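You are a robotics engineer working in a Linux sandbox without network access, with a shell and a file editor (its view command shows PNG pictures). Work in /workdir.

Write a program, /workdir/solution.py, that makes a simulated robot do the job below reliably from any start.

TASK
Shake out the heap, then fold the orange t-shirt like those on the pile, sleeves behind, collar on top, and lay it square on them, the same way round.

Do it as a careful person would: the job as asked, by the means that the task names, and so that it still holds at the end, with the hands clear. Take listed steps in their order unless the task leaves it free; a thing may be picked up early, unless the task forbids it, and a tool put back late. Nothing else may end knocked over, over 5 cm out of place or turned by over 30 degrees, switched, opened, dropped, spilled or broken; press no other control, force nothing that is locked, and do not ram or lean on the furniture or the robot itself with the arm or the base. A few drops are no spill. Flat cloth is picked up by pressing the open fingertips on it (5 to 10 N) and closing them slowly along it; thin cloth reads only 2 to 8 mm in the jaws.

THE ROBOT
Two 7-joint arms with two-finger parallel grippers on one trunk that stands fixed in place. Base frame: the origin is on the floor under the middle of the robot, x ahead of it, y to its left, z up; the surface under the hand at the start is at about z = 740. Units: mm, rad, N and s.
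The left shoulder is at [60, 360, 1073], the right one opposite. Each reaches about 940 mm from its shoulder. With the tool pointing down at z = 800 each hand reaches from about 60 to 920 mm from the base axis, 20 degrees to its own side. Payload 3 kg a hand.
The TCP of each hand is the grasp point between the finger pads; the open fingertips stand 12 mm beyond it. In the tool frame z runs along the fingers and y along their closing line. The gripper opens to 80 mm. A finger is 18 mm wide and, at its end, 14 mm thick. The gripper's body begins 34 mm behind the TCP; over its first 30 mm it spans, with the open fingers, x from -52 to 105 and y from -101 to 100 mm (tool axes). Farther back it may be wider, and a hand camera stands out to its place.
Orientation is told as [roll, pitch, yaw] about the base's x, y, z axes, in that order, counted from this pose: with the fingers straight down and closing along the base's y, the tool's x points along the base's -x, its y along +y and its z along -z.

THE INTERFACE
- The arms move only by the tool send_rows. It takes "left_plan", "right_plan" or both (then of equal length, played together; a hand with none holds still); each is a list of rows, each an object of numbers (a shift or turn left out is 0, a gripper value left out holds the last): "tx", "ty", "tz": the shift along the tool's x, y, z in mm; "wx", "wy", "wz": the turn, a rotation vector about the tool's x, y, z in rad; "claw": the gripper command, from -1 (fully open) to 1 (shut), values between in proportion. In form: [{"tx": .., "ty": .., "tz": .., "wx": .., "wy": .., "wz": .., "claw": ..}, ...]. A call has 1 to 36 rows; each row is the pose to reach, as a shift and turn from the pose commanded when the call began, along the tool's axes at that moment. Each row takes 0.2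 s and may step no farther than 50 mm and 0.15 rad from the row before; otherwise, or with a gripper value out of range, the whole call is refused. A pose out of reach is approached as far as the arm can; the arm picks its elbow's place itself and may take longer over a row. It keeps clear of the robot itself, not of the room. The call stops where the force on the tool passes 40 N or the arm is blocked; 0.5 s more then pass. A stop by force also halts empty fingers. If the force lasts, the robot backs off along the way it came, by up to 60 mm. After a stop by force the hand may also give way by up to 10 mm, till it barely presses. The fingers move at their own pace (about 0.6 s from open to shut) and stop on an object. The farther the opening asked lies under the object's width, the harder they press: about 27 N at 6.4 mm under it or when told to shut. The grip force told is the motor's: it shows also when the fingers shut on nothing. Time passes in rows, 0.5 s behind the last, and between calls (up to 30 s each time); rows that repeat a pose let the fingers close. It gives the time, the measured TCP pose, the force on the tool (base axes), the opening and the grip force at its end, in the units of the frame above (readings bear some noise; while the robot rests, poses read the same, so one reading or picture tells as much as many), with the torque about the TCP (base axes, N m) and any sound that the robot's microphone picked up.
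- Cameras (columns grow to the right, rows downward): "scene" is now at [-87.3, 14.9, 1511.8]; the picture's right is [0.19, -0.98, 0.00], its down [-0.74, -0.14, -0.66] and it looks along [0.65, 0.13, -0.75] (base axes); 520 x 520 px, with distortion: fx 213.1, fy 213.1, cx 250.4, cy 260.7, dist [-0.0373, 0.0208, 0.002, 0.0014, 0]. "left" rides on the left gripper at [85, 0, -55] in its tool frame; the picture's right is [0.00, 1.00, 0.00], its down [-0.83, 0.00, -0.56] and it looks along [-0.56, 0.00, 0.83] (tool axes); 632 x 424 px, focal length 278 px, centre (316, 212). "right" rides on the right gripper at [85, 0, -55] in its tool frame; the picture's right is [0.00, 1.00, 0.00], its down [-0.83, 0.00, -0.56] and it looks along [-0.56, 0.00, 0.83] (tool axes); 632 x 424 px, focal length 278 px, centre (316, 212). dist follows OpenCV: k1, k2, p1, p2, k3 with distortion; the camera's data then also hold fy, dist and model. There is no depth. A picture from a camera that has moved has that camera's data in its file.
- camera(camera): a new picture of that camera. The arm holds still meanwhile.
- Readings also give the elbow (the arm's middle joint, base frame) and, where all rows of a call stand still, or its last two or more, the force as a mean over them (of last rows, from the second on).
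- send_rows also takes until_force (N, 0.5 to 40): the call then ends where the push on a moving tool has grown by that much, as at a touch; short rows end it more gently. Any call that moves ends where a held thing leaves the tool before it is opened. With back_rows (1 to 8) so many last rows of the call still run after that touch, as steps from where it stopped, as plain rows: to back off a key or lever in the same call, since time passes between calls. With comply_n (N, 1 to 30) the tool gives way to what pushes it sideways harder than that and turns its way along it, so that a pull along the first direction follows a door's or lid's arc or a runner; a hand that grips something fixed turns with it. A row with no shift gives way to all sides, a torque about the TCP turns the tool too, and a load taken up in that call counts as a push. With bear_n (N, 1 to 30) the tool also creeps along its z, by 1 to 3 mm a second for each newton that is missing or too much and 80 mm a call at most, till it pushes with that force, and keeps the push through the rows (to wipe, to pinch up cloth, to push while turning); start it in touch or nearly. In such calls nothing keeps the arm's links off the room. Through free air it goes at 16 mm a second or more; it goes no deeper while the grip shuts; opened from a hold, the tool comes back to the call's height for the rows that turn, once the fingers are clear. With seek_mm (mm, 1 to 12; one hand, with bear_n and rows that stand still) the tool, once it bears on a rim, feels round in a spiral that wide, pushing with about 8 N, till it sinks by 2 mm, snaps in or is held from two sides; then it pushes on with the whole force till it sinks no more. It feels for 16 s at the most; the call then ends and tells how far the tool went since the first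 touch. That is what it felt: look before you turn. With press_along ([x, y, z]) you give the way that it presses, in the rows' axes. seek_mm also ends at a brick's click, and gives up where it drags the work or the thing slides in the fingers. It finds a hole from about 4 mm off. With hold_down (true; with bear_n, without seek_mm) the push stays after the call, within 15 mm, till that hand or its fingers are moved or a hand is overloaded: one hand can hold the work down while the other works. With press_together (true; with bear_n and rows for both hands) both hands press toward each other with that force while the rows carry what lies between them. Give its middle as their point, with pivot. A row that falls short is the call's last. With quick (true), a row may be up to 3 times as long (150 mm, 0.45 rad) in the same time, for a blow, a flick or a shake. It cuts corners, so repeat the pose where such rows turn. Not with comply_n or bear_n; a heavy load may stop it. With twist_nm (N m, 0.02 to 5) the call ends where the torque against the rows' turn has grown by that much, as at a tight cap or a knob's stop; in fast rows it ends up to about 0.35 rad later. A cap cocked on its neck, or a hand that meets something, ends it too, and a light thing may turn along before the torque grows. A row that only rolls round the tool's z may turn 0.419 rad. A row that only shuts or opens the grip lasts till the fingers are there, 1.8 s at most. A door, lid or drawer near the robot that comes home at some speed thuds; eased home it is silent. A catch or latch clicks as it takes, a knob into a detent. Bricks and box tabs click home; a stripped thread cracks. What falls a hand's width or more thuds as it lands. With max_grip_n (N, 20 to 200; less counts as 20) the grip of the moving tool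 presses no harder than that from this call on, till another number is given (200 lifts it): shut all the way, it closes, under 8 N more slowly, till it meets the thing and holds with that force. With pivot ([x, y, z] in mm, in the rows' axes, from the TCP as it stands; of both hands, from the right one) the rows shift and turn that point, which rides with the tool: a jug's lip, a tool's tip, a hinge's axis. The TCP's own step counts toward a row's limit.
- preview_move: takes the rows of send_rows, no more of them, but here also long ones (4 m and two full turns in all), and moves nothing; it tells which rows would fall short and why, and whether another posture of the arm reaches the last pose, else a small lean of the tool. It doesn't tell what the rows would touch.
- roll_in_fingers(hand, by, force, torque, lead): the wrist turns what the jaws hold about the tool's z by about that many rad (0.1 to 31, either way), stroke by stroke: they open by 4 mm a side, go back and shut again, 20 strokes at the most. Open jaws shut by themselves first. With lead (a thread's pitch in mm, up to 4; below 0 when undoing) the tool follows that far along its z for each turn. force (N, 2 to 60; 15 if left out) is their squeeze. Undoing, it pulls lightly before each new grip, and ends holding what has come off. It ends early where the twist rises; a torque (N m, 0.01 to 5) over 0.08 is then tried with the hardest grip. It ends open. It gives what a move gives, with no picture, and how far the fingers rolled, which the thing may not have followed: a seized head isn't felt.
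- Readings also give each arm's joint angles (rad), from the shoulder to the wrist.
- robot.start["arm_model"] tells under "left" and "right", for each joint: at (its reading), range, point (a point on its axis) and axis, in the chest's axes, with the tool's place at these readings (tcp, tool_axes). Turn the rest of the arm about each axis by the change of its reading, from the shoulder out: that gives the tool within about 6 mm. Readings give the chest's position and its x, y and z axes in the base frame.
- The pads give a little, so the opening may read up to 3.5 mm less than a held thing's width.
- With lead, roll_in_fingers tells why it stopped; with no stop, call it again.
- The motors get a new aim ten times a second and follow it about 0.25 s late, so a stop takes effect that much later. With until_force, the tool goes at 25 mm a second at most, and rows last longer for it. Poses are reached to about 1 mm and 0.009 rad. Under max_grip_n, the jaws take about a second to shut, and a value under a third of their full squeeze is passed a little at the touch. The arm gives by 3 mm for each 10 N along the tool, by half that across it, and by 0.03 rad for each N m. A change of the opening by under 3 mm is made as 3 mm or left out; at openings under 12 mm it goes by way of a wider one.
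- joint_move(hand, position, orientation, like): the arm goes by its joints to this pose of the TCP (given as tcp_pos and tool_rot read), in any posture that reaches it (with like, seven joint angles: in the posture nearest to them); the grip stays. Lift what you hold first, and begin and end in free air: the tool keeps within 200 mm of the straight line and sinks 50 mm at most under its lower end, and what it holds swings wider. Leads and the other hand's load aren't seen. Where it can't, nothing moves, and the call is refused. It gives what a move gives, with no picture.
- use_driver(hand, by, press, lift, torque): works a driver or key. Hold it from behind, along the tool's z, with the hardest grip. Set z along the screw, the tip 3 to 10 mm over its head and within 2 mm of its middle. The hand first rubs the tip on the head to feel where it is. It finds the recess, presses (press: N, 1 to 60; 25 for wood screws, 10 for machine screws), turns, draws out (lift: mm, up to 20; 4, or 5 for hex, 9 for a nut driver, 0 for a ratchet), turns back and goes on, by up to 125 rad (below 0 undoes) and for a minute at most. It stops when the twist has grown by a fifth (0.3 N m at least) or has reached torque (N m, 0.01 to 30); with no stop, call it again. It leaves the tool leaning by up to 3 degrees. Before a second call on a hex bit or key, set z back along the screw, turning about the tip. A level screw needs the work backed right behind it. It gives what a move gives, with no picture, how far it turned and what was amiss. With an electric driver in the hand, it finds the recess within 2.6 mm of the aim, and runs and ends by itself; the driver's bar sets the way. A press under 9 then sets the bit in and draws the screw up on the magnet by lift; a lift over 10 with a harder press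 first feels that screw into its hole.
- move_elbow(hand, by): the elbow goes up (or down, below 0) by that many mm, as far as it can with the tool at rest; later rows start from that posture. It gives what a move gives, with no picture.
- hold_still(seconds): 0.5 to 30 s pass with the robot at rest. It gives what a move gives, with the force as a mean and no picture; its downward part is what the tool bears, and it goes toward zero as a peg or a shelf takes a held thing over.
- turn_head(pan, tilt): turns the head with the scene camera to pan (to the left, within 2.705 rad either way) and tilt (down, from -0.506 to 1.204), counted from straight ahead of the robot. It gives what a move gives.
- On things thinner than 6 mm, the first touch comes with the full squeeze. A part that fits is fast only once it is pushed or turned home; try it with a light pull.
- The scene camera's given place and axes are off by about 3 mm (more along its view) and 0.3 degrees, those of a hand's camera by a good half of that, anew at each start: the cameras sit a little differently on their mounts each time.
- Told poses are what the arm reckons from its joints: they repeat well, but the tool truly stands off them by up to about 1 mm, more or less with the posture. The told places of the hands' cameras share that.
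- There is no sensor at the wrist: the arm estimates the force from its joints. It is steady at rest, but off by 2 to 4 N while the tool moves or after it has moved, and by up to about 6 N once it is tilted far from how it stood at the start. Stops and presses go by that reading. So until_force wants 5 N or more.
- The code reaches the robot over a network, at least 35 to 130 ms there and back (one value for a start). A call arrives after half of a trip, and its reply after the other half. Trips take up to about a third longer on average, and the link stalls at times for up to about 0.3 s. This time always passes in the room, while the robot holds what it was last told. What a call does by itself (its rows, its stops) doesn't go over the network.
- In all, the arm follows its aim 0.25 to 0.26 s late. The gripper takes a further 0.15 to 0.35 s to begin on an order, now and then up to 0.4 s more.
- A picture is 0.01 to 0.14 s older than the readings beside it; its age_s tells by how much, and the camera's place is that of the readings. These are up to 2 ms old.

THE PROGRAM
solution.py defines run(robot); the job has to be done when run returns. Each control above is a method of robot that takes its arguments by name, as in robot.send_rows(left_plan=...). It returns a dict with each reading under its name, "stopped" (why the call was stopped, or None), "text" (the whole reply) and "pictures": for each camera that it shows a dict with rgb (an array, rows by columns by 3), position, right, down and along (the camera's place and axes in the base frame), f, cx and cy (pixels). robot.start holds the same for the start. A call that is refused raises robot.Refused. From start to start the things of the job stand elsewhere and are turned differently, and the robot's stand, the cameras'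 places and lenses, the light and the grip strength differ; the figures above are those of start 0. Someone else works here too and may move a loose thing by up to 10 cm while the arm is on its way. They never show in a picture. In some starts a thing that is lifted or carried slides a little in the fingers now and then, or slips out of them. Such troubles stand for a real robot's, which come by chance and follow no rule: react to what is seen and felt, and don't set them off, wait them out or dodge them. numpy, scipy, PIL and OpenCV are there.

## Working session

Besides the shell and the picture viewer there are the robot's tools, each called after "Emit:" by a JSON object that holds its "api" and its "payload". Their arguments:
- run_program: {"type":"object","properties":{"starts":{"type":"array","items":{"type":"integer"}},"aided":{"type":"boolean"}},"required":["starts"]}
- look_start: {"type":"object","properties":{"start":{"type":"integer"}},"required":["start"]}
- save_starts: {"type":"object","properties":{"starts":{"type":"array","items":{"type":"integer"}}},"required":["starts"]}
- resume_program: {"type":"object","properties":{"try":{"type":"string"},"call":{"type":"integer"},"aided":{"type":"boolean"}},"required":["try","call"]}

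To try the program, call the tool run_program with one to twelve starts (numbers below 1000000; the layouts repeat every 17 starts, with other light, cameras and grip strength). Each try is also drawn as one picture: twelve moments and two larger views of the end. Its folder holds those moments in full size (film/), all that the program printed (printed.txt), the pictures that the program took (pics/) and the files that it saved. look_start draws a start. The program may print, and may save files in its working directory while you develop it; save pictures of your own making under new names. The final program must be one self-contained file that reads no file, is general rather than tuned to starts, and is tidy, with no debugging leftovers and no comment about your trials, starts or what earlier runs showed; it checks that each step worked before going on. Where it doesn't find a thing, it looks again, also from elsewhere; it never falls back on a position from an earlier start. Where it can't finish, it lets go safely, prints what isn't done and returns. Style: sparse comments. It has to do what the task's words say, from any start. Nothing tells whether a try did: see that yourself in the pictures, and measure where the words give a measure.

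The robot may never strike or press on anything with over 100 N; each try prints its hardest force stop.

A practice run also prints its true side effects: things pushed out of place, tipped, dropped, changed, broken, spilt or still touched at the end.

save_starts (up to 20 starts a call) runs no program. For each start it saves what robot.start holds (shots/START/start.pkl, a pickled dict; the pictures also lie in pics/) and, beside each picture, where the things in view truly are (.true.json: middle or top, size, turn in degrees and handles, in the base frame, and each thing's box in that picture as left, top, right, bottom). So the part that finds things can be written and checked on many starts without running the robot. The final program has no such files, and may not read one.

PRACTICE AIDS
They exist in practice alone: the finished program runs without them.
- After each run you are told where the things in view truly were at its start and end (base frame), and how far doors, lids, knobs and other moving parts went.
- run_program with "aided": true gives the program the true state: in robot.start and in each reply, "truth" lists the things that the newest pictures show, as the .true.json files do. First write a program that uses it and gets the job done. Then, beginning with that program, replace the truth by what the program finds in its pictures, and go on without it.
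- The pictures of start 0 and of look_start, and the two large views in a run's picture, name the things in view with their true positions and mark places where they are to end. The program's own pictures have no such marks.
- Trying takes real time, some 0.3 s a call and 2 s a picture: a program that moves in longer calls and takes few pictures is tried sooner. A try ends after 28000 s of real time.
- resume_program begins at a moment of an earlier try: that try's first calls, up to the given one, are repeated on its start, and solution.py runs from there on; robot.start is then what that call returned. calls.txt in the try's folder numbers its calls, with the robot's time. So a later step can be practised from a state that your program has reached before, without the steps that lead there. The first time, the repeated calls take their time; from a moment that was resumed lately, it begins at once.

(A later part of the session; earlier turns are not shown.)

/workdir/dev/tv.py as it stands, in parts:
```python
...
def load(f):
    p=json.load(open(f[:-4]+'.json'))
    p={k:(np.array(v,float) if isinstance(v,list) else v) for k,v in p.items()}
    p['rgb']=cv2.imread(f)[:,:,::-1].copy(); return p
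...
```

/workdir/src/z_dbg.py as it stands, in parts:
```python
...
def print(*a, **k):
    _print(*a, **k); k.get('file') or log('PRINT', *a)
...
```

Emit:
{"api": "run_program", "payload": {"starts": [34,35,37,40], "aided": true}}

```text
start 34: the program ran to its end; ended at 598 s after 278 calls; force stops 0; side effects: none; picture: runs/027_start34/film.png
truly, at the start (base frame, mm): orange t-shirt middle [534.0, 140.0, 772.0], its own corners (two of the hem, then the upper outer ends) [[456.0, 155.0, 741.0], [529.0, 145.0, 741.0], [558.0, 33.0, 741.0], [499.0, 228.0, 741.0]], the middle of its top edge [610.0, 98.0, 745.0], 21% lying open; folded orange t-shirt middle [547.0, 414.0, 771.0], turned -113.0 degrees; folded orange t-shirt middle [541.0, 411.0, 750.0], turned -116.0 degrees; honey jar middle [411.0, -295.0, 777.0], turned 0.0 degrees; jam jar middle [411.0, -371.0, 777.0], turned 0.0 degrees
truly, at the end (base frame, mm): orange t-shirt middle [665.0, 52.0, 745.0], its own corners (two of the hem, then the upper outer ends) [[496.0, 241.0, 742.0], [741.0, 288.0, 763.0], [835.0, -5.0, 754.0], [465.0, -80.0, 752.0]], the middle of its top edge [711.0, -138.0, 742.0], 90% lying open; folded orange t-shirt middle [547.0, 414.0, 771.0], turned -113.0 degrees; folded orange t-shirt middle [541.0, 411.0, 750.0], turned -116.0 degrees; honey jar middle [411.0, -295.0, 777.0], turned 0.0 degrees; tea towel middle [1030.0, 406.0, 761.0], its own corners [[891.0, 390.0, 741.0], [985.0, 355.0, 741.0], [1144.0, 484.0, 742.0], [1061.0, 353.0, 763.0]], 19% lying open; jam jar middle [411.0, -371.0, 777.0], turned 0.0 degrees
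trying again: no cloth in the right hand
starting over: the shirt would not lie flat
trying again: stopped in row 6 (left hand): the arm was blocked (forearm on something outside); the commanded pose is now the measured one
starting over: stopped in row 1 (left hand): the arm was blocked; the commanded pose is now the measured one
giving up: stopped in row 7 (left hand): the arm was blocked (forearm on something outside); the commanded pose is now the measured one
the hands could not be cleared: stopped in row 3 (left hand): the arm was blocked; the commanded pose is now the measured one
not done: shaking out, folding and stacking the shirt

start 35: the program ran to its end; ended at 107 s after 68 calls; force stops 0; side effects: none; picture: runs/027_start35/film.png
truly, at the start (base frame, mm): orange t-shirt middle [482.0, 195.0, 772.0], its own corners (two of the hem, then the upper outer ends) [[403.0, 201.0, 741.0], [476.0, 199.0, 741.0], [518.0, 90.0, 741.0], [439.0, 279.0, 741.0]], the middle of its top edge [562.0, 161.0, 745.0], 21% lying open; folded orange t-shirt middle [546.0, 477.0, 771.0], turned -108.0 degrees; folded orange t-shirt middle [541.0, 471.0, 750.0], turned -111.0 degrees; honey jar middle [311.0, -245.0, 777.0], turned 0.0 degrees
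truly, at the end (base frame, mm): orange t-shirt middle [389.0, 78.0, 755.0], its own corners (two of the hem, then the upper outer ends) [[266.0, 217.0, 755.0], [311.0, -78.0, 753.0], [479.0, -117.0, 750.0], [415.0, 249.0, 761.0]], the middle of its top edge [417.0, 76.0, 742.0], 41% lying open; honey jar middle [311.0, -245.0, 777.0], turned 0.0 degrees; jam jar middle [311.0, -321.0, 777.0], turned 0.0 degrees; pillar candle middle [311.0, -397.0, 781.0], turned 0.0 degrees; folded orange t-shirt middle [546.0, 477.0, 771.0], turned -108.0 degrees; folded orange t-shirt middle [541.0, 471.0, 750.0], turned -111.0 degrees; tea tin middle [311.0, -473.0, 780.0], turned 0.0 degrees; gift crate middle [510.0, -435.0, 763.0], turned -90.0 degrees
trying again: stopped in row 4 (left hand): the arm was blocked (forearm on something outside); the commanded pose is now the measured one
starting over: stopped in row 3 (left hand): the arm was blocked (forearm on something outside); the commanded pose is now the measured one
trying again: a hand fell short of its goal
starting over: stopped in row 3 (left hand): the arm was blocked (forearm on something outside); the commanded pose is now the measured one
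giving up: stopped in row 2 (left hand): the arm was blocked (forearm on something outside); the commanded pose is now the measured one
the hands could not be cleared: stopped in row 2 (left hand): the arm was blocked (forearm on something outside); the commanded pose is now the measured one
not done: shaking out, folding and stacking the shirt

start 37: the program ran to its end; ended at 524 s after 341 calls; force stops 0; side effects: none; picture: runs/027_start37/film.png
truly, at the start (base frame, mm): orange t-shirt middle [514.0, 80.0, 772.0], its own corners (two of the hem, then the upper outer ends) [[436.0, 67.0, 741.0], [507.0, 83.0, 741.0], [573.0, -14.0, 741.0], [452.0, 151.0, 741.0]], the middle of its top edge [600.0, 65.0, 745.0], 21% lying open; folded orange t-shirt middle [644.0, 292.0, 771.0], turned -111.0 degrees; folded orange t-shirt middle [638.0, 288.0, 750.0], turned -113.0 degrees; honey jar middle [411.0, -345.0, 777.0], turned 0.0 degrees; jam jar middle [411.0, -421.0, 777.0], turned 0.0 degrees; gift crate middle [610.0, -535.0, 763.0], turned -90.0 degrees; leaflet middle [934.0, -485.0, 873.0], turned -90.0 degrees
truly, at the end (base frame, mm): orange t-shirt middle [504.0, -61.0, 750.0], its own corners (two of the hem, then the upper outer ends) [[686.0, -175.0, 749.0], [418.0, -310.0, 742.0], [599.0, -80.0, 748.0], [508.0, 131.0, 744.0]], the middle of its top edge [435.0, 111.0, 742.0], 52% lying open; honey jar middle [411.0, -345.0, 777.0], turned 0.0 degrees; jam jar middle [411.0, -421.0, 777.0], turned 0.0 degrees; folded orange t-shirt middle [644.0, 292.0, 771.0], turned -111.0 degrees; pillar candle middle [411.0, -497.0, 781.0], turned 0.0 degrees; folded orange t-shirt middle [638.0, 288.0, 750.0], turned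 -113.0 degrees; tea tin middle [411.0, -573.0, 780.0], turned 0.0 degrees; gift crate middle [610.0, -535.0, 763.0], turned -90.0 degrees; cinnamon tin middle [411.0, -649.0, 782.0], turned 0.0 degrees
starting over: a side did not fold straight
trying again: the shirt cannot be reached where it lies
trying again: the shirt cannot be reached where it lies
trying again: the shirt cannot be reached where it lies
trying again: the shirt cannot be reached where it lies
trying again: the shirt cannot be reached where it lies
trying again: the shirt cannot be reached where it lies
trying again: the shirt cannot be reached where it lies
trying again: the shirt cannot be reached where it lies
trying again: the shirt cannot be reached where it lies
starting over: the shirt would not lie flat
trying again: the shirt cannot be reached where it lies
trying again: the shirt cannot be reached where it lies
trying again: the shirt cannot be reached where it lies
trying again: the shirt cannot be reached where it lies
trying again: the shirt cannot be reached where it lies
trying again: the shirt cannot be reached where it lies
trying again: the shirt cannot be reached where it lies
trying again: the shirt cannot be reached where it lies
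trying again: the shirt cannot be reached where it lies
trying again: the shirt cannot be reached where it lies
starting over: the shirt would not lie flat
trying again: the shirt cannot be reached where it lies
trying again: the shirt cannot be reached where it lies
trying again: the shirt cannot be reached where it lies
trying again: the shirt cannot be reached where it lies
trying again: the shirt cannot be reached where it lies
trying again: the shirt cannot be reached where it lies
trying again: the shirt cannot be reached where it lies
trying again: the shirt cannot be reached where it lies
trying again: the shirt cannot be reached where it lies
trying again: the shirt cannot be reached where it lies
starting over: the shirt would not lie flat
trying again: the shirt cannot be reached where it lies
trying again: the shirt cannot be reached where it lies
trying again: the shirt cannot be reached where it lies
trying again: the shirt cannot be reached where it lies
trying again: the shirt cannot be reached where it lies
trying again: the shirt cannot be reached where it lies
trying again: the shirt cannot be reached where it lies
trying again: the shirt cannot be reached where it lies
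trying again: the shirt cannot be reached where it lies
trying again: the shirt cannot be reached where it lies
starting over: the shirt would not lie flat
not done: shaking out, folding and stacking the shirt

start 40: the program ran to its end; ended at 309 s after 200 calls; force stops 0; side effects: none; picture: runs/027_start40/film.png
truly, at the start (base frame, mm): orange t-shirt middle [690.0, 148.0, 772.0], its own corners (two of the hem, then the upper outer ends) [[611.0, 147.0, 741.0], [684.0, 152.0, 741.0], [735.0, 47.0, 741.0], [639.0, 227.0, 741.0]], the middle of its top edge [773.0, 122.0, 745.0], 20% lying open; folded orange t-shirt middle [665.0, 428.0, 771.0], turned -91.0 degrees; folded orange t-shirt middle [664.0, 418.0, 750.0], turned -94.0 degrees; honey jar middle [561.0, -295.0, 777.0], turned 0.0 degrees; jam jar middle [561.0, -371.0, 777.0], turned 0.0 degrees
truly, at the end (base frame, mm): orange t-shirt middle [747.0, -12.0, 772.0], its own corners (two of the hem, then the upper outer ends) [[740.0, 82.0, 753.0], [825.0, -31.0, 755.0], [797.0, 0.0, 741.0], [772.0, -103.0, 777.0]], the middle of its top edge [693.0, -54.0, 745.0], 20% lying open; jam jar middle [561.0, -371.0, 777.0], turned 0.0 degrees; honey jar middle [561.0, -295.0, 777.0], turned 0.0 degrees; pillar candle middle [561.0, -447.0, 781.0], turned 0.0 degrees; tea tin middle [561.0, -523.0, 780.0], turned 0.0 degrees; cinnamon tin middle [561.0, -599.0, 782.0], turned 0.0 degrees; folded orange t-shirt middle [665.0, 428.0, 771.0], turned -91.0 degrees; folded orange t-shirt middle [664.0, 418.0, 750.0], turned -94.0 degrees
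trying again: no cloth in the right hand
trying again: no two tips of the shirt are in reach
trying again: the shirt cannot be reached where it lies
trying again: no two tips of the shirt are in reach
trying again: no two tips of the shirt are in reach
trying again: the shirt cannot be reached where it lies
trying again: the shirt cannot be reached where it lies
trying again: no two tips of the shirt are in reach
trying again: no two tips of the shirt are in reach
trying again: the shirt cannot be reached where it lies
starting over: the shirt would not lie flat
trying again: no two tips of the shirt are in reach
trying again: no two tips of the shirt are in reach
trying again: no two tips of the shirt are in reach
trying again: the shirt cannot be reached where it lies
trying again: no two tips of the shirt are in reach
trying again: no two tips of the shirt are in reach
trying again: the shirt cannot be reached where it lies
trying again: the shirt cannot be reached where it lies
trying again: no two tips of the shirt are in reach
trying again: no two tips of the shirt are in reach
starting over: the shirt would not lie flat
trying again: no two tips of the shirt are in reach
trying again: no two tips of the shirt are in reach
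trying again: the shirt cannot be reached where it lies
trying again: no two tips of the shirt are in reach
trying again: no cloth in the right hand
starting over: stopped in row 12 (left hand): the arm was blocked (forearm on something outside); the commanded pose is now the measured one
giving up: stopped in row 3 (left hand): the arm was blocked (forearm on something outside); the commanded pose is now the measured one
the hands could not be cleared: stopped in row 3 (left hand): the arm was blocked (forearm on something outside); the commanded pose is now the measured one
not done: shaking out, folding and stacking the shirt
```

```bash
cd /workdir; ls runs/027_start35; cut -c1-260 runs/027_start35/log.txt | head -80
```

```text
calls.txt
film
film.png
log.txt
pics
printed.txt
solution.py
>> survey
1 send_rows  t=2.2 real=2 l:[510, 320, 1138] y0.00 p0.35 w80.1 Fz0 Ey354 r:[439, -340, 1080] y0.00 p-0.00 w80.1 Fz0 Ey-398 
2 camera left own [[403, 201, 741], [476, 199, 741], [518, 90, 741], [439, 279, 741]] neck [562, 161, 745] open 0.21 top 851.0
3 send_rows  t=4.2 real=5 l:[738, 319, 1150] y0.00 p0.20 w80.1 Fz-2 Ey349 r:[441, -340, 1080] y0.00 p0.00 w80.1 Fz-0 Ey-397 
4 camera left own [[403, 201, 741], [476, 199, 741], [518, 90, 741], [439, 279, 741]] neck [562, 161, 745] open 0.21 top 851.0
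5 send_rows  t=6.3 real=8 l:[692, 51, 1158] y-0.01 p0.10 w80.1 Fz1 Ey260 r:[440, -340, 1080] y0.00 p0.00 w80.1 Fz-1 Ey-397 
6 camera left own [[403, 201, 741], [476, 199, 741], [518, 90, 741], [439, 279, 741]] neck [562, 161, 745] open 0.21 top 851.0
7 send_rows  t=8.0 real=11 l:[510, 50, 1139] y0.00 p0.35 w80.1 Fz0 Ey301 r:[440, -340, 1080] y0.00 p0.00 w80.1 Fz-1 Ey-397 
8 camera left own [[403, 201, 741], [476, 199, 741], [518, 90, 741], [439, 279, 741]] neck [562, 161, 745] open 0.21 top 851.0
9 send_rows  t=10.8 real=14 l:[557, 478, 1060] y0.00 p0.35 w80.1 Fz-0 Ey380 r:[440, -340, 1080] y0.00 p-0.00 w80.1 Fz-0 Ey-397 
10 camera left own [[403, 201, 741], [476, 199, 741], [518, 90, 741], [439, 279, 741]] neck [562, 161, 745] open 0.21 top 851.0
== measure_pile (([547, 479], -0.317), [185, 225, 784, -37])
>> shake_out
11 send_rows  t=13.4 real=18 l:[652, 184, 1178] y-0.00 p0.35 w80.1 Fz1 Ey308 r:[440, -340, 1080] y0.00 p0.00 w80.1 Fz0 Ey-397 
12 camera left own [[403, 201, 741], [476, 199, 741], [518, 90, 741], [439, 279, 741]] neck [562, 161, 745] open 0.21 top 851.0
13 send_rows  t=14.9 real=21 l:[518, 186, 1198] y0.00 p0.35 w80.1 Fz1 Ey335 r:[441, -340, 1080] y0.00 p0.00 w80.1 Fz-1 Ey-397 
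14 camera left own [[403, 201, 741], [476, 199, 741], [518, 90, 741], [439, 279, 741]] neck [562, 161, 745] open 0.21 top 851.0
15 camera scene own [[403, 201, 741], [476, 199, 741], [518, 90, 741], [439, 279, 741]] neck [562, 161, 745] open 0.21 top 851.0
== hems []
>> spread_by_tips
== layout (([759, 115], 0.1), 'edge', 254.0, 'wall', 638.0)
   preview {'l': [-1.14, 0.0], 'r': [2.01, 0.0]} every row is in reach
== choose {'left': ([436, 277], [-1.14, 0.0], 42), 'right': ([520, 98], [2.01, 0.0], 147)}
== layout (([759, 115], 0.1), 'edge', 254.0, 'wall', 638.0)
16 send_rows  t=20.1 real=28 l:[436, 279, 891] y-1.14 p0.00 w45.0 Fz0 Ey355 r:[519, 98, 889] y2.01 p-0.00 w45.0 Fz0 Ey-203 
17 camera scene own [[403, 201, 741], [476, 199, 741], [518, 90, 741], [439, 279, 741]] neck [562, 161, 745] open 0.21 top 851.0
== newly_covered 0
18 send_rows  t=21.8 real=39 l:[435, 277, 790] y-1.14 p0.00 w45.0 Fz1 Ey320 r:[520, 99, 792] y2.01 p0.00 w45.0 Fz0 Ey-177 
19 send_rows {'until_force': 9.0} t=23.6 real=60 l:[436, 278, 760] y-1.14 p0.00 w45.0 Fz2 Ey314 r:[519, 99, 759] y2.01 p0.00 w45.0 Fz1 Ey-169 
20 send_rows {'bear_n': 7.0} t=24.8 real=73 l:[436, 277, 758] y-1.14 p0.00 w45.0 Fz4 Ey314 r:[520, 99, 755] y2.00 p0.00 w45.0 Fz6 Ey-168 
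21 send_rows {'bear_n': 7.0} t=27.2 real=103 l:[437, 277, 756] y-1.13 p-0.00 w4.8 Fz6 Ey315 r:[520, 99, 755] y2.00 p-0.00 w5.1 Fz7 Ey-168 
22 send_rows  t=30.6 real=148 l:[440, 180, 1252] y-1.47 p0.01 w4.8 Fz-1 Ey380 r:[459, -14, 1251] y1.67 p0.00 w5.1 Fz-1 Ey-324 
23 send_rows {'until_force': 5} t=36.4 real=208 l:[431, 298, 1254] y-1.47 p0.00 w4.8 Fz-1 Ey404 r:[472, -130, 1254] y1.67 p0.00 w5.1 Fz-1 Ey-370 stopped in row 14 (right hand): the force on the tool changed by as much as was asked; the commanded pose now lies 
24 send_rows  t=37.1 real=215 l:[430, 286, 1256] y-1.47 p0.00 w4.8 Fz1 Ey402 r:[472, -118, 1255] y1.67 p0.00 w5.1 Fz-1 Ey-365 
25 send_rows {'quick': True} t=39.6 real=243 l:[431, 285, 1254] y-1.47 p-0.00 w4.8 Fz0 Ey402 r:[471, -116, 1255] y1.67 p-0.01 w5.1 Fz-0 Ey-364 
26 send_rows  t=45.7 real=318 l:[306, 262, 795] y-1.47 p0.00 w4.8 Fz1 Ey276 r:[344, -119, 795] y1.67 p-0.00 w5.1 Fz1 Ey-267 
27 send_rows  t=47.1 real=332 l:[306, 262, 795] y-1.47 p0.00 w39.6 Fz1 Ey276 r:[344, -118, 795] y1.67 p0.00 w40.2 Fz1 Ey-266 
28 send_rows  t=49.1 real=338 l:[306, 262, 859] y-1.47 p0.00 w39.6 Fz1 Ey170 r:[345, -119, 858] y1.67 p0.00 w40.2 Fz-2 Ey-317 
29 send_rows  t=52.9 real=341 l:[480, 300, 1061] y0.00 p-0.00 w79.8 Fz0 Ey72 r:[440, -339, 1080] y0.00 p-0.00 w80.1 Fz-0 Ey-387 
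30 move_elbow {'hand': 'left', 'by': 200} t=55.0 real=343 l:[480, 299, 1060] y-0.00 p-0.00 w79.8 Fz1 Ey295 r:[440, -340, 1080] y0.01 p-0.00 w80.1 Fz-0 Ey-388 
31 send_rows  t=57.1 real=345 l:[494, 84, 1179] y0.00 p0.35 w79.8 Fz0 Ey351 r:[439, -340, 1080] y-0.00 p-0.00 w80.1 Fz-0 Ey-387 
32 move_elbow {'hand': 'left', 'by': 200} t=58.0 real=346 l:[494, 85, 1179] y0.00 p0.35 w79.8 Fz1 Ey352 r:[440, -340, 1080] y-0.00 p-0.00 w80.1 Fz-0 Ey-387 
33 camera left own [[554, 271, 748], [587, -42, 746], [338, -135, 752], [288, 265, 758]] neck [423, 91, 746] open 0.64 top 776.0
34 camera scene own [[554, 271, 748], [587, -42, 746], [338, -135, 752], [288, 265, 758]] neck [423, 91, 746] open 0.64 top 776.0
== hems [(np.float64(6.2), ([569, 114], 0.096), 313)]
== aligned (([578, 119], 0.113), 'ends', [-283, 0], {1: [158, 160, 160, 163, 163, 163, 163, 163, 163, 163, 175, 195, 203, 174, 0, 0, 0, 0, 0, 0], -1: [163, 163, 162, 160, 160, 161, 160, 159, 159, 162, 180, 226, 230, 228, 0, 0, 0, 0, 0, 0]})
== lies_ready False
>> spread_by_hem
== layout (([769, 115], 0.1), 'edge', 254.0, 'wall', 638.0)
   preview {'l': [-1.47, 0.0], 'r': [1.67, 0.0]} every row is in reach
== choose {'left': ([534, 246], [-1.47, 0.0], 42), 'right': ([560, -22], [1.67, 0.0], 147)}
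== layout (([769, 115], 0.1), 'edge', 254.0, 'wall', 638.0)
35 send_rows  t=62.6 real=353 l:[535, 247, 870] y-1.48 p0.00 w35.1 Fz1 Ey400 r:[560, -24, 868] y1.66 p0.01 w35.4 Fz-1 Ey-248 
36 camera scene own [[554, 271, 748], [587, -42, 746], [338, -135, 752], [288, 265, 758]] neck [423, 91, 746] open 0.64 top 776.0
== newly_covered 0
37 send_rows  t=64.1 real=356 l:[534, 246, 790] y-1.48 p0.00 w35.1 Fz0 Ey449 r:[560, -22, 790] y1.67 p-0.00 w35.4 Fz-1 Ey-224 
38 send_rows {'until_force': 9.0} t=65.9 real=362 l:[534, 246, 760] y-1.48 p-0.01 w35.1 Fz2 Ey467 r:[559, -22, 760] y1.66 p-0.00 w35.4 Fz1 Ey-216 
39 send_rows {'bear_n': 7.0} t=67.0 real=368 l:[534, 246, 756] y-1.48 p-0.01 w35.1 Fz2 Ey467 r:[559, -22, 755] y1.66 p-0.00 w35.4 Fz5 Ey-215 
40 send_rows {'bear_n': 7.0} t=70.4 real=391 l:[535, 246, 755] y-1.47 p-0.01 w3.3 Fz8 Ey467 r:[560, -22, 755] y1.67 p0.00 w3.3 Fz6 Ey-215 
41 send_rows  t=73.8 real=419 l:[440, 218, 1252] y-1.48 p0.00 w3.3 Fz0 Ey521 r:[467, -51, 1252] y1.67 p0.00 w3.3 Fz-2 Ey-336 
42 send_rows {'quick': True} t=76.3 real=439 l:[437, 218, 1256] y-1.47 p0.00 w3.3 Fz-0 Ey521 r:[465, -52, 1255] y1.67 p0.00 w3.3 Fz-2 Ey-337 
43 send_rows  t=77.5 real=449 l:[368, 211, 1237] y-1.47 p0.00 w3.3 Fz-1 Ey556 r:[392, -59, 1234] y1.67 p-0.00 w3.3 Fz-0 Ey-369 stopped in row 4 (left hand): the arm was blocked (forearm on something outside); the commanded pose is now the measured one
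PRINT trying again: stopped in row 4 (left hand): the arm was blocked (forearm on something outside); the commanded pose is now the measured one
>> let_go
44 send_rows  t=79.2 real=466 l:[367, 210, 1235] y-1.47 p0.01 w45.3 Fz-1 Ey557 r:[395, -59, 1233] y1.67 p0.00 w45.0 Fz0 Ey-369 
45 send_rows  t=79.9 real=471 l:[367, 210, 1235] y-1.47 p0.01 w45.3 Fz-1 Ey557 r:[395, -59, 1234] y1.67 p0.00 w45.0 Fz-0 Ey-369 
46 send_rows  t=81.3 real=474 l:[368, 210, 1234] y-1.46 p0.01 w80.1 Fz-0 Ey557 r:[395, -60, 1233] y1.67 p0.00 w79.8 Fz-0 Ey-369 stopped in row 3 (left hand): the arm was blocked (forearm on something outside); the commanded pose is now the measured one
PRINT starting over: stopped in row 3 (left hand): the arm was blocked (forearm on something outside); the commanded pose is now the measured one
>> let_go
47 send_rows  t=82.5 real=476 l:[368, 210, 1234] y-1.46 p0.01 w45.0 Fz-0 Ey556 r:[395, -60, 1233] y1.67 p0.00 w45.0 Fz0 Ey-369 
48 send_rows  t=83.3 real=476 l:[368, 210, 1234] y-1.46 p0.01 w45.0 Fz-0 Ey556 r:[395, -60, 1233] y1.67 p0.00 w45.0 Fz0 Ey-369 
49 send_rows  t=87.5 real=480 l:[481, 300, 1061] y0.00 p-0.00 w80.1 Fz2 Ey474 r:[440, -340, 1080] y-0.00 p-0.01 w79.8 Fz-0 Ey-367 
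50 move_elbow {'hand': 'left', 'by': 200} t=88.8 real=482 l:[481, 300, 1061] y-0.00 p-0.00 w80.1 Fz2 Ey416 r:[440, -340, 1080] y-0.00 p-0.00 w79.8 Fz-0 Ey-367 
>> shake_out
51 send_rows  t=90.6 real=484 l:[470, 76, 1179] y0.00 p0.35 w80.1 Fz0 Ey318 r:[440, -339, 1080] y-0.00 p-0.00 w79.8 Fz-0 Ey-367 
52 camera left own [[266, 217, 755], [311, -78, 753], [479, -117, 750], [415, 249, 761]] neck [417, 76, 742] open 0.41 top 794.0
53 camera scene own [[266, 217, 755], [311, -78, 753], [479, -117, 750], [415, 249, 761]] neck [417, 76, 742] open 0.41 top 794.0
== hems [(np.float64(5.7), ([292, 67], -2.967), 299), (np.float64(6.4), ([289, 71], -2.982), 290)]
== aligned (([296, 166], -3.97), 'ends', [-337, 33], {1: [49, 61, 73, 84, 95, 109, 122, 135, 150, 147, 125, 76, 66, 78, 80, 78, 0, 0, 0, 0], -1: [164, 136, 130, 122, 113, 105, 99, 93, 81, 73, 61, 33, -2, -25, -31, -38, 0, 0, 0, 0]})
== lies_ready False
```

View /workdir/runs/027_start35/film.png

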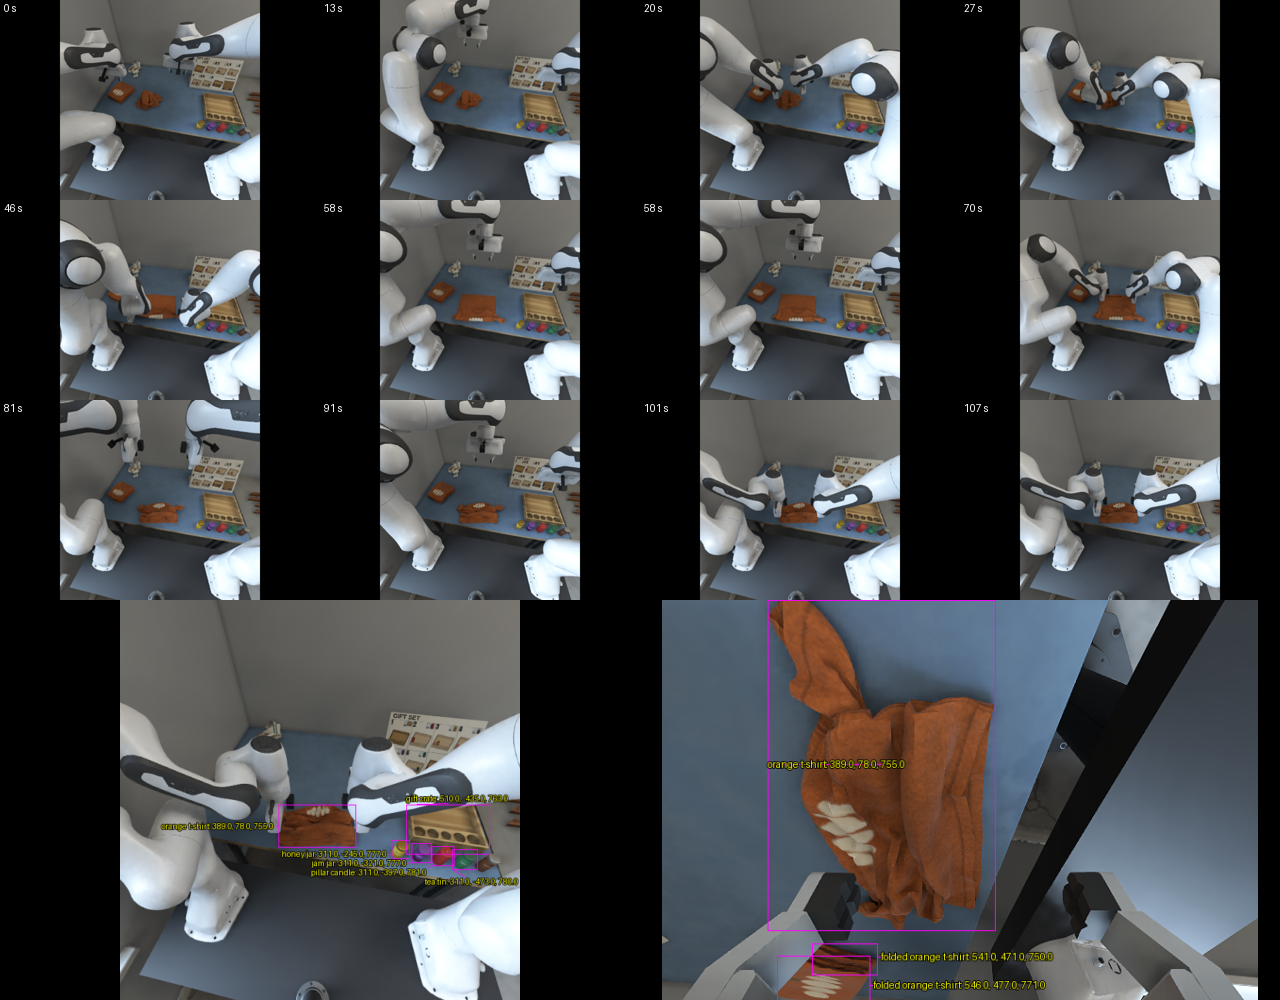

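```bash
cd /workdir; head -c 1500 runs/027_start35/calls.txt; echo; sed -n 81,200p runs/027_start35/log.txt | cut -c1-230 | head -30; python3 - <<'E'
import pickle
s=pickle.load(open('shots/100/start.pkl','rb'))
for h in ('left','right'):
    m=s['arm_model'][h]
    print(m)
E
```

```text
1 2.2 s send_rows
2 2.2 s camera
3 4.2 s send_rows
4 4.3 s camera
5 6.3 s send_rows
6 6.3 s camera
7 8.0 s send_rows
8 8.0 s camera
9 10.8 s send_rows
10 10.9 s camera
11 13.4 s send_rows
12 13.4 s camera
13 14.9 s send_rows
14 14.9 s camera
15 15.1 s camera
16 15.3 s preview_move
17 20.1 s send_rows
18 20.2 s camera
19 21.8 s send_rows
20 23.6 s send_rows
21 24.8 s send_rows
22 27.2 s send_rows
23 30.6 s send_rows
24 36.4 s send_rows
25 37.1 s send_rows
26 39.6 s send_rows
27 45.7 s send_rows
28 47.1 s send_rows
29 49.1 s send_rows
30 52.9 s send_rows
31 55.0 s move_elbow
32 57.1 s send_rows
33 58.0 s move_elbow
34 58.0 s camera
35 58.2 s camera
36 58.4 s preview_move
37 62.6 s send_rows
38 62.7 s camera
39 64.1 s send_rows
40 65.9 s send_rows
41 67.0 s send_rows
42 70.4 s send_rows
43 73.8 s send_rows
44 76.3 s send_rows
45 77.5 s send_rows
46 79.2 s send_rows
47 79.9 s send_rows
48 81.3 s send_rows
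49 82.5 s send_rows
50 83.3 s send_rows
51 87.5 s send_rows
52 88.8 s move_elbow
53 90.6 s send_rows
54 90.7 s camera
55 90.8 s camera
56 91.0 s preview_move
57 95.4 s send_rows
58 95.5 s camera
59 96.6 s send_rows
60 97.8 s send_rows
61 98.8 s send_rows
62 99.9 s send_rows
63 101.1 s send_rows
64 101.8 s send_rows
65 102.7 s send_rows
66 105.2 s send_rows
67 105.9 s send_rows
68 106.9 s send_rows

>> spread_by_hem
== layout (([709, -5], 0.0), 'edge', 254.0, 'wall', 638.0)
   preview {'l': [-1.4, 0.0], 'r': [1.75, 0.0]} every row is in reach
== choose {'left': ([291, 196], [-1.4, 0.0], 66), 'right': ([336, -55], [1.75, 0.0], 58)}
== layout (([709, -5], 0.0), 'edge', 254.0, 'wall', 638.0)
54 send_rows  t=95.4 real=491 l:[291, 195, 870] y-1.40 p-0.00 w35.4 Fz1 Ey486 r:[336, -55, 870] y1.74 p0.00 w35.4 Fz1 Ey-298 
55 camera scene own [[266, 217, 755], [311, -78, 753], [479, -117, 750], [415, 249, 761]] neck [417, 76, 742] open 0.41 top 794.0
== newly_covered 0
56 send_rows  t=96.6 real=493 l:[291, 196, 817] y-1.40 p-0.00 w35.4 Fz2 Ey367 r:[336, -55, 811] y1.75 p-0.01 w35.4 Fz2 Ey-262  left hand out of reach, approached as far as the arm can: row 3 (row 3: the arm would meet the robot's 
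PRINT trying again: a hand fell short of its goal
>> let_go
57 send_rows  t=97.8 real=494 l:[291, 196, 817] y-1.40 p-0.00 w44.4 Fz2 Ey367 r:[335, -54, 810] y1.75 p-0.01 w45.3 Fz1 Ey-261 
58 send_rows  t=98.8 real=495 l:[291, 196, 869] y-1.40 p-0.00 w44.4 Fz-1 Ey489 r:[336, -55, 870] y1.75 p-0.01 w45.3 Fz-0 Ey-298 
59 send_rows  t=99.9 real=496 l:[291, 195, 918] y-1.40 p-0.00 w80.1 Fz1 Ey552 r:[335, -54, 920] y1.75 p-0.01 w80.1 Fz0 Ey-326 stopped in row 3 (left hand): the arm was blocked (forearm on something outside); the commanded pose is 
PRINT starting over: stopped in row 3 (left hand): the arm was blocked (forearm on something outside); the commanded pose is now the measured one
>> let_go
60 send_rows  t=101.1 real=497 l:[291, 195, 919] y-1.41 p-0.00 w45.0 Fz2 Ey553 r:[335, -54, 920] y1.75 p-0.01 w45.0 Fz0 Ey-326 
61 send_rows  t=101.8 real=498 l:[291, 195, 919] y-1.41 p-0.00 w45.0 Fz2 Ey553 r:[335, -54, 919] y1.75 p-0.01 w45.0 Fz0 Ey-326 
62 send_rows  t=102.7 real=499 l:[290, 195, 921] y-1.41 p0.01 w80.1 Fz1 Ey553 r:[334, -54, 923] y1.75 p-0.01 w80.1 Fz-0 Ey-328 stopped in row 2 (left hand): the arm was blocked (forearm on something outside); the commanded pose is
PRINT giving up: stopped in row 2 (left hand): the arm was blocked (forearm on something outside); the commanded pose is now the measured one
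>> let_go
63 send_rows  t=105.2 real=501 l:[290, 196, 921] y-1.41 p0.01 w45.0 Fz0 Ey545 r:[335, -54, 922] y1.75 p-0.01 w45.0 Fz-0 Ey-328 
64 send_rows  t=105.9 real=501 l:[290, 196, 921] y-1.41 p0.01 w45.0 Fz0 Ey545 r:[335, -54, 922] y1.75 p-0.01 w45.0 Fz-0 Ey-328 
65 send_rows  t=106.9 real=502 l:[290, 196, 930] y-1.41 p0.01 w80.1 Fz1 Ey552 r:[335, -54, 932] y1.75 p-0.01 w80.1 Fz-0 Ey-333 stopped in row 2 (left hand): the arm was blocked (forearm on something outside); the commanded pose is
PRINT the hands could not be cleared: stopped in row 2 (left hand): the arm was blocked (forearm on something outside); the commanded pose is now the measured one
PRINT not done: shaking out, folding and stacking the shirt
{'at': [0.00209, -0.11345, 0.00576, 2.33438, 0.0007, 0.92014, 0.00698], 'range': [[-2.86234, 2.86234], [-1.72788, 1.72788], [-2.86234, 2.86234], [0.10472, 3.03687], [-2.86234, 2.86234], [-0.57596, 3.12414], [-3.64774, 2.07694]], 'point': [[60.0, 360.0, 0.0], [60.0, 360.0, 0.0], [24.2, 360.1, 314.0], [106.2, 359.4, 323.3], [461.8, 356.8, 156.6], [461.8, 356.8, 156.6], [549.8, 356.2, 49.6]], 'axis': [[0.0, 0.0, -1.0], [0.002, 1.0, 0.0], [0.1133, -0.0002, -0.9936], [0.0077, 1.0, 0.0006], [-0.796, 0.0058, 0.6052], [0.0073, 1.0, 0.0001], [-0.0005, -0.0001, 1.0]], 'slides': [False, False, False, False, False, False, False], 'tcp': [549.9, 356.2, -50.4], 'tool_axes': [[-1.0, 0.0004, -0.0005], [0.0004, 1.0, 0.0001], [0.0005, 0.0001, -1.0]]}
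{'at': [0.37106, 0.01239, 0.074, 2.18079, -0.00122, 0.94928, 0.44628], 'range': [[-2.86234, 2.86234], [-1.72788, 1.72788], [-2.86234, 2.86234], [0.10472, 3.03687], [-2.86234, 2.86234], [-0.57596, 3.12414], [-3.64774, 2.07694]], 'point': [[60.0, -360.0, 0.0], [60.0, -360.0, 0.0], [63.6, -358.6, 316.0], [138.1, -323.1, 315.0], [463.1, -168.0, 158.1], [463.1, -168.0, 158.1], [542.4, -130.1, 51.1]], 'axis': [[0.0, 0.0, 1.0], [-0.3625, 0.932, 0.0], [0.0115, 0.0045, 0.9999], [-0.4304, 0.9026, 0.0009], [0.7332, 0.3502, -0.583], [-0.4311, 0.9023, -0.0001], [-0.0007, -0.0005, -1.0]], 'slides': [False, False, False, False, False, False, False], 'tcp': [542.3, -130.1, -48.9], 'tool_axes': [[-1.0, 0.0006, 0.0007], [0.0006, 1.0, -0.0005], [-0.0007, -0.0005, -1.0]]}
```

```bash
cd /workdir; grep -v "camera scene\|newly_cov" runs/027_start34/log.txt | sed -e 's/real=[0-9]* //' -e 's/send_rows//' | cut -c1-250 | sed -n 12,110p
```

```text
== measure_pile (([545, 419], -0.396), [184, 225, 780, -37])
>> shake_out
11   t=14.6 l:[654, 184, 1178] y0.00 p0.35 w80.0 Fz1 Ey305 r:[440, -339, 1080] y0.00 p0.00 w80.0 Fz1 Ey-380 
12 camera left own [[456, 155, 741], [529, 145, 741], [558, 33, 741], [499, 228, 741]] neck [610, 98, 745] open 0.21 top 851.0
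13   t=15.9 l:[567, 138, 1199] y0.00 p0.35 w80.0 Fz-1 Ey311 r:[441, -341, 1080] y0.00 p0.00 w80.0 Fz1 Ey-380 
14 camera left own [[456, 155, 741], [529, 145, 741], [558, 33, 741], [499, 228, 741]] neck [610, 98, 745] open 0.21 top 851.0
== hems []
>> spread_by_tips
== layout (([816, 80], 0.2), 'edge', 346.0, 'wall', 588.0)
   preview {'l': [-1.24, 0.0], 'r': [1.9, 0.0]} every row is in reach
== choose {'left': ([496, 228], [-1.24, 0.0], 28), 'right': ([560, 44], [1.9, 0.0], 147)}
== layout (([816, 80], 0.2), 'edge', 346.0, 'wall', 588.0)
16   t=21.0 l:[497, 228, 891] y-1.24 p0.00 w45.1 Fz0 Ey331 r:[559, 45, 891] y1.90 p0.00 w45.1 Fz2 Ey-230 
18   t=22.7 l:[496, 228, 789] y-1.23 p0.00 w45.1 Fz0 Ey308 r:[560, 44, 790] y1.90 p0.00 w45.1 Fz1 Ey-208 
19  {'until_force': 9.0} t=24.5 l:[495, 229, 760] y-1.24 p0.00 w45.1 Fz-0 Ey299 r:[559, 44, 760] y1.90 p0.00 w45.1 Fz2 Ey-201 
20  {'bear_n': 7.0} t=25.7 l:[496, 228, 756] y-1.25 p-0.00 w45.1 Fz7 Ey299 r:[559, 44, 756] y1.90 p0.00 w45.1 Fz2 Ey-200 
21  {'bear_n': 7.0} t=33.9 l:[496, 228, 756] y-1.25 p-0.01 w6.4 Fz7 Ey299 r:[560, 44, 754] y1.90 p-0.01 w7.0 Fz8 Ey-200 
22   t=37.3 l:[466, 107, 1251] y-1.37 p0.00 w6.1 Fz0 Ey350 r:[502, -82, 1251] y1.77 p0.00 w7.0 Fz-2 Ey-332 
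23  {'until_force': 5} t=43.5 l:[436, 244, 1255] y-1.37 p0.00 w4.8 Fz0 Ey388 r:[530, -220, 1255] y1.77 p0.01 w0.0 Fz0 Ey-357 stopped in row 15 (right hand): the held thing left the tool; the commanded pose is now the measured one
PRINT trying again: no cloth in the right hand
>> let_go
>> trail
== layout (([816, 80], 0.2), 'edge', 346.0, 'wall', 588.0)
24   t=47.3 l:[436, 244, 1255] y-1.37 p0.00 w4.8 Fz-0 Ey388 r:[440, -340, 1080] y0.00 p0.00 w0.0 Fz2 Ey-352 
25   t=52.7 l:[405, -4, 791] y-1.37 p-0.01 w4.8 Fz1 Ey230 r:[440, -340, 1080] y0.00 p0.00 w0.0 Fz1 Ey-352 
26   t=54.1 l:[405, -4, 791] y-1.37 p-0.01 w44.8 Fz1 Ey230 r:[440, -340, 1080] y0.00 p0.00 w44.8 Fz1 Ey-352 
27   t=55.1 l:[405, -5, 870] y-1.37 p-0.01 w44.8 Fz-0 Ey265 r:[440, -340, 1080] y0.00 p0.00 w44.8 Fz2 Ey-352 
28   t=58.3 l:[479, 300, 1061] y0.01 p0.00 w80.0 Fz0 Ey365 r:[440, -340, 1080] y0.00 p-0.01 w79.7 Fz1 Ey-352 
29   t=61.2 l:[589, 26, 1180] y-0.00 p0.35 w80.0 Fz1 Ey266 r:[440, -340, 1080] y-0.00 p0.00 w79.7 Fz0 Ey-352 
30 camera left own [[554, 56, 742], [703, 80, 742], [709, -25, 747], [401, 0, 776]] neck [592, -54, 764] open 0.29 top 807.0
== hems []
>> spread_by_tips
== layout (([816, 80], 0.2), 'edge', 346.0, 'wall', 588.0)
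   preview {'l': [-2.92, 0.0], 'r': [0.22, 0.0]} every row is in reach
== choose {'left': ([698, 55], [-2.92, 0.0], 146), 'right': ([412, -9], [0.22, 0.0], 147)}
== layout (([816, 80], 0.2), 'edge', 346.0, 'wall', 588.0)
32   t=68.1 l:[697, 54, 891] y-2.92 p0.00 w44.8 Fz0 Ey305 r:[411, -10, 891] y0.22 p0.00 w44.8 Fz1 Ey-287 
34   t=69.8 l:[698, 55, 790] y-2.92 p0.00 w44.8 Fz-0 Ey296 r:[412, -8, 789] y0.22 p-0.00 w44.8 Fz2 Ey-253 
35  {'until_force': 9.0} t=72.3 l:[697, 54, 760] y-2.92 p0.00 w44.8 Fz-0 Ey292 r:[413, -10, 761] y0.22 p-0.00 w44.8 Fz4 Ey-242 
36  {'bear_n': 7.0} t=73.5 l:[698, 54, 755] y-2.92 p-0.00 w44.8 Fz8 Ey291 r:[413, -10, 760] y0.22 p-0.00 w44.8 Fz5 Ey-241 
37  {'bear_n': 7.0} t=81.3 l:[698, 52, 755] y-2.92 p0.00 w7.4 Fz7 Ey290 r:[413, -10, 759] y0.21 p-0.00 w8.3 Fz7 Ey-240 
38   t=86.1 l:[454, 156, 1251] y-1.37 p0.00 w6.7 Fz-2 Ey331 r:[514, -130, 1253] y1.77 p0.00 w7.4 Fz-1 Ey-327 
39  {'until_force': 5} t=89.3 l:[443, 209, 1252] y-1.37 p0.00 w6.7 Fz-0 Ey333 r:[524, -182, 1254] y1.77 p0.00 w7.4 Fz-1 Ey-333 stopped in row 7 (left hand): the force on the tool changed by as much as was asked; the commanded pose now lies on the row
40   t=90.1 l:[446, 196, 1255] y-1.37 p0.00 w6.7 Fz-2 Ey332 r:[520, -171, 1255] y1.77 p-0.00 w7.4 Fz1 Ey-332 
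41  {'quick': True} t=92.7 l:[446, 195, 1255] y-1.38 p0.00 w6.7 Fz-1 Ey332 r:[520, -170, 1256] y1.77 p0.00 w7.4 Fz0 Ey-332 
42   t=97.5 l:[386, 182, 796] y-1.37 p-0.01 w6.7 Fz-2 Ey315 r:[461, -181, 795] y1.77 p0.00 w7.4 Fz1 Ey-324 
43   t=98.9 l:[386, 182, 796] y-1.37 p-0.01 w39.7 Fz-2 Ey315 r:[461, -181, 795] y1.77 p0.00 w40.3 Fz1 Ey-324 
44   t=100.1 l:[388, 182, 858] y-1.37 p-0.01 w39.7 Fz0 Ey321 r:[462, -182, 857] y1.77 p0.00 w40.3 Fz-0 Ey-329 
45   t=104.3 l:[480, 300, 1060] y0.00 p0.00 w79.7 Fz-1 Ey315 r:[439, -339, 1081] y-0.01 p0.00 w80.0 Fz-0 Ey-287 
46 move_elbow {'hand': 'left', 'by': 200} t=105.2 l:[480, 299, 1060] y0.00 p0.00 w79.7 Fz-1 Ey315 r:[439, -339, 1081] y-0.00 p0.00 w80.0 Fz-0 Ey-287 
47 move_elbow {'hand': 'right', 'by': 200} t=106.2 l:[480, 299, 1060] y0.00 p0.00 w79.7 Fz-1 Ey315 r:[439, -339, 1081] y-0.00 p0.00 w80.0 Fz1 Ey-317 
48   t=108.6 l:[590, 27, 1181] y0.00 p0.35 w79.7 Fz-1 Ey291 r:[441, -341, 1080] y-0.00 p-0.01 w80.0 Fz1 Ey-317 
49 move_elbow {'hand': 'left', 'by': 200} t=109.8 l:[590, 27, 1180] y-0.00 p0.35 w79.7 Fz-0 Ey278 r:[441, -340, 1080] y-0.00 p-0.01 w80.0 Fz0 Ey-317 
50 camera left own [[460, 85, 742], [369, 197, 742], [682, 149, 746], [444, -197, 748]] neck [630, -66, 752] open 0.59 top 783.0
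== hems []
>> spread_by_tips
== layout (([816, 80], 0.2), 'edge', 346.0, 'wall', 588.0)
   preview {'l': [-2.19, 0.0], 'r': [0.68, 0.0]} every row is in reach
== choose {'left': ([668, 142], [-2.19, 0.0], 73), 'right': ([437, -178], [0.68, 0.0], 20)}
== layout (([816, 80], 0.2), 'edge', 346.0, 'wall', 588.0)
52   t=115.4 l:[667, 142, 890] y-2.19 p-0.00 w44.8 Fz0 Ey347 r:[436, -177, 890] y0.68 p-0.00 w45.1 Fz2 Ey-324 
54   t=117.1 l:[668, 142, 790] y-2.19 p0.00 w44.8 Fz-2 Ey340 r:[436, -179, 790] y0.68 p0.00 w45.1 Fz2 Ey-322 
55  {'until_force': 9.0} t=118.9 l:[667, 142, 760] y-2.19 p0.00 w44.8 Fz0 Ey337 r:[437, -178, 759] y0.68 p0.00 w45.1 Fz2 Ey-311 
56  {'bear_n': 7.0} t=120.1 l:[668, 142, 754] y-2.19 p0.00 w44.8 Fz4 Ey336 r:[437, -178, 757] y0.68 p0.00 w45.1 Fz2 Ey-310 
57  {'bear_n': 7.0} t=128.5 l:[668, 142, 754] y-2.20 p0.00 w3.8 Fz8 Ey336 r:[438, -177, 754] y0.68 p-0.01 w6.7 Fz7 Ey-309 
58   t=132.1 l:[444, 206, 1252] y-1.37 p0.00 w3.8 Fz-0 Ey313 r:[523, -180, 1252] y1.50 p0.00 w6.4 Fz0 Ey-328 
59  {'until_force': 5} t=135.0 l:[436, 244, 1253] y-1.37 p0.00 w3.8 Fz0 Ey316 r:[531, -220, 1253] y1.50 p0.00 w4.2 Fz1 Ey-333 stopped in row 6 (right hand): the force on the tool changed by as much as was asked; the commanded pose now lies on the row
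60   t=135.9 l:[438, 232, 1256] y-1.37 p0.00 w3.8 Fz-1 Ey316 r:[528, -207, 1256] y1.51 p0.00 w4.2 Fz0 Ey-331 
61  {'quick': True} t=138.5 l:[438, 232, 1255] y-1.37 p-0.01 w3.8 Fz-1 Ey316 r:[527, -207, 1254] y1.50 p0.00 w4.2 Fz1 Ey-332 
62   t=143.4 l:[385, 187, 796] y-1.36 p-0.00 w3.8 Fz-1 Ey323 r:[462, -185, 796] y1.51 p0.00 w4.2 Fz1 Ey-332 
63   t=144.6 l:[385, 186, 796] y-1.36 p-0.00 w39.7 Fz-1 Ey323 r:[463, -185, 796] y1.51 p-0.00 w40.3 Fz1 Ey-332 
64   t=145.8 l:[385, 186, 858] y-1.37 p-0.00 w39.7 Fz-1 Ey319 r:[463, -185, 858] y1.51 p-0.00 w40.3 Fz-0 Ey-332 
65   t=149.4 l:[480, 300, 1060] y-0.00 p0.00 w79.7 Fz-2 Ey298 r:[440, -340, 1080] y-0.00 p0.00 w80.0 Fz0 Ey-287 
66 move_elbow {'hand': 'left', 'by': 200} t=150.6 l:[480, 300, 1060] y-0.01 p0.00 w79.7 Fz-2 Ey327 r:[440, -340, 1081] y-0.00 p-0.00 w80.0 Fz1 Ey-287 
67 move_elbow {'hand': 'right', 'by': 200} t=151.7 l:[480, 299, 1060] y-0.01 p0.00 w79.7 Fz-1 Ey327 r:[440, -340, 1080] y-0.00 p0.00 w80.0 Fz0 Ey-316 
68   t=154.0 l:[590, 26, 1178] y0.01 p0.35 w79.7 Fz0 Ey285 r:[440, -340, 1080] y-0.00 p-0.00 w80.0 Fz-0 Ey-316 
69 move_elbow {'hand': 'left', 'by': 200} t=154.9 l:[590, 26, 1179] y0.00 p0.35 w79.7 Fz-0 Ey285 r:[440, -340, 1080] y-0.00 p-0.00 w80.0 Fz-0 Ey-316 
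70 camera left own [[734, -99, 744], [694, 183, 742], [379, 219, 747], [480, -195, 748]] neck [542, 25, 752] open 0.66 top 778.0
== hems [(np.float64(6.7), ([710, 49], 0.153), 289)]
== aligned (([711, 48], 0.177), 'ends', [-284, 0], {1: [152, 154, 154, 154, 154, 154, 154, 154, 154, 153, 174, 200, 215, 231, 238, 0, 0, 0, 0, 0], -1: [149, 151, 152, 154, 155, 156, 158, 158, 159, 160, 160, 176, 228, 203, 195, 0, 0, 0, 0, 0]})
== lies_ready False
>> spread_by_hem
== layout (([816, 80], 0.2), 'edge', 346.0, 'wall', 588.0)
   preview {'l': [-1.42, 0.0], 'r': [1.72, 0.0]} every row is in reach
== choose {'left': ([670, 167], [-1.42, 0.0], 55), 'right': ([707, -76], [1.72, 0.0], 98)}
== layout (([816, 80], 0.2), 'edge', 346.0, 'wall', 588.0)
72   t=159.7 l:[670, 167, 870] y-1.42 p0.00 w34.6 Fz-0 Ey365 r:[706, -77, 868] y1.72 p0.01 w34.9 Fz1 Ey-302 
74   t=161.3 l:[670, 168, 790] y-1.42 p0.00 w34.6 Fz0 Ey360 r:[707, -75, 790] y1.72 p-0.00 w34.9 Fz2 Ey-295 
75  {'until_force': 9.0} t=163.1 l:[669, 167, 760] y-1.41 p0.00 w34.6 Fz-0 Ey356 r:[707, -76, 761] y1.73 p-0.00 w34.9 Fz3 Ey-292 
76  {'bear_n': 7.0} t=164.3 l:[670, 166, 754] y-1.41 p0.00 w34.6 Fz6 Ey355 r:[707, -75, 756] y1.73 p-0.00 w34.9 Fz2 Ey-291 
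77  {'bear_n': 7.0} t=173.9 l:[670, 166, 754] y-1.41 p0.00 w2.9 Fz7 Ey355 r:[707, -75, 755] y1.73 p-0.00 w5.4 Fz7 Ey-291 
78   t=178.3 l:[459, 134, 1251] y-1.37 p-0.00 w2.9 Fz-1 Ey298 r:[508, -108, 1252] y1.77 p-0.00 w3.5 Fz-1 Ey-320 
79  {'until_force': 5} t=179.5 l:[456, 147, 1255] y-1.37 p0.00 w2.9 Fz-1 Ey298 r:[511, -122, 1255] y1.77 p0.01 w3.5 Fz0 Ey-322 
80   t=180.3 l:[455, 147, 1255] y-1.38 p0.00 w2.9 Fz-1 Ey298 r:[510, -122, 1255] y1.77 p-0.01 w3.5 Fz-0 Ey-322 
81  {'quick': True} t=182.8 l:[457, 147, 1254] y-1.37 p-0.00 w2.9 Fz-0 Ey297 r:[511, -123, 1254] y1.77 p0.00 w3.5 Fz0 Ey-320 
82   t=184.2 l:[318, 120, 1210] y-1.37 p-0.00 w2.9 Fz-2 Ey296 r:[372, -149, 1210] y1.77 p-0.00 w3.5 Fz0 Ey-326 
83   t=188.0 l:[771, 210, 768] y-1.38 p0.00 w3.2 Fz1 Ey371 r:[827, -58, 769] y1.77 p-0.03 w3.5 Fz1 Ey-267 
84   t=189.2 l:[771, 211, 766] y-1.38 p0.00 w40.0 Fz-1 Ey371 r:[827, -59, 767] y1.77 p-0.03 w39.4 Fz2 Ey-268 
85   t=190.5 l:[771, 211, 850] y-1.37 p0.00 w40.0 Fz-1 Ey374 r:[827, -59, 851] y1.77 p-0.03 w39.4 Fz1 Ey-277 
```

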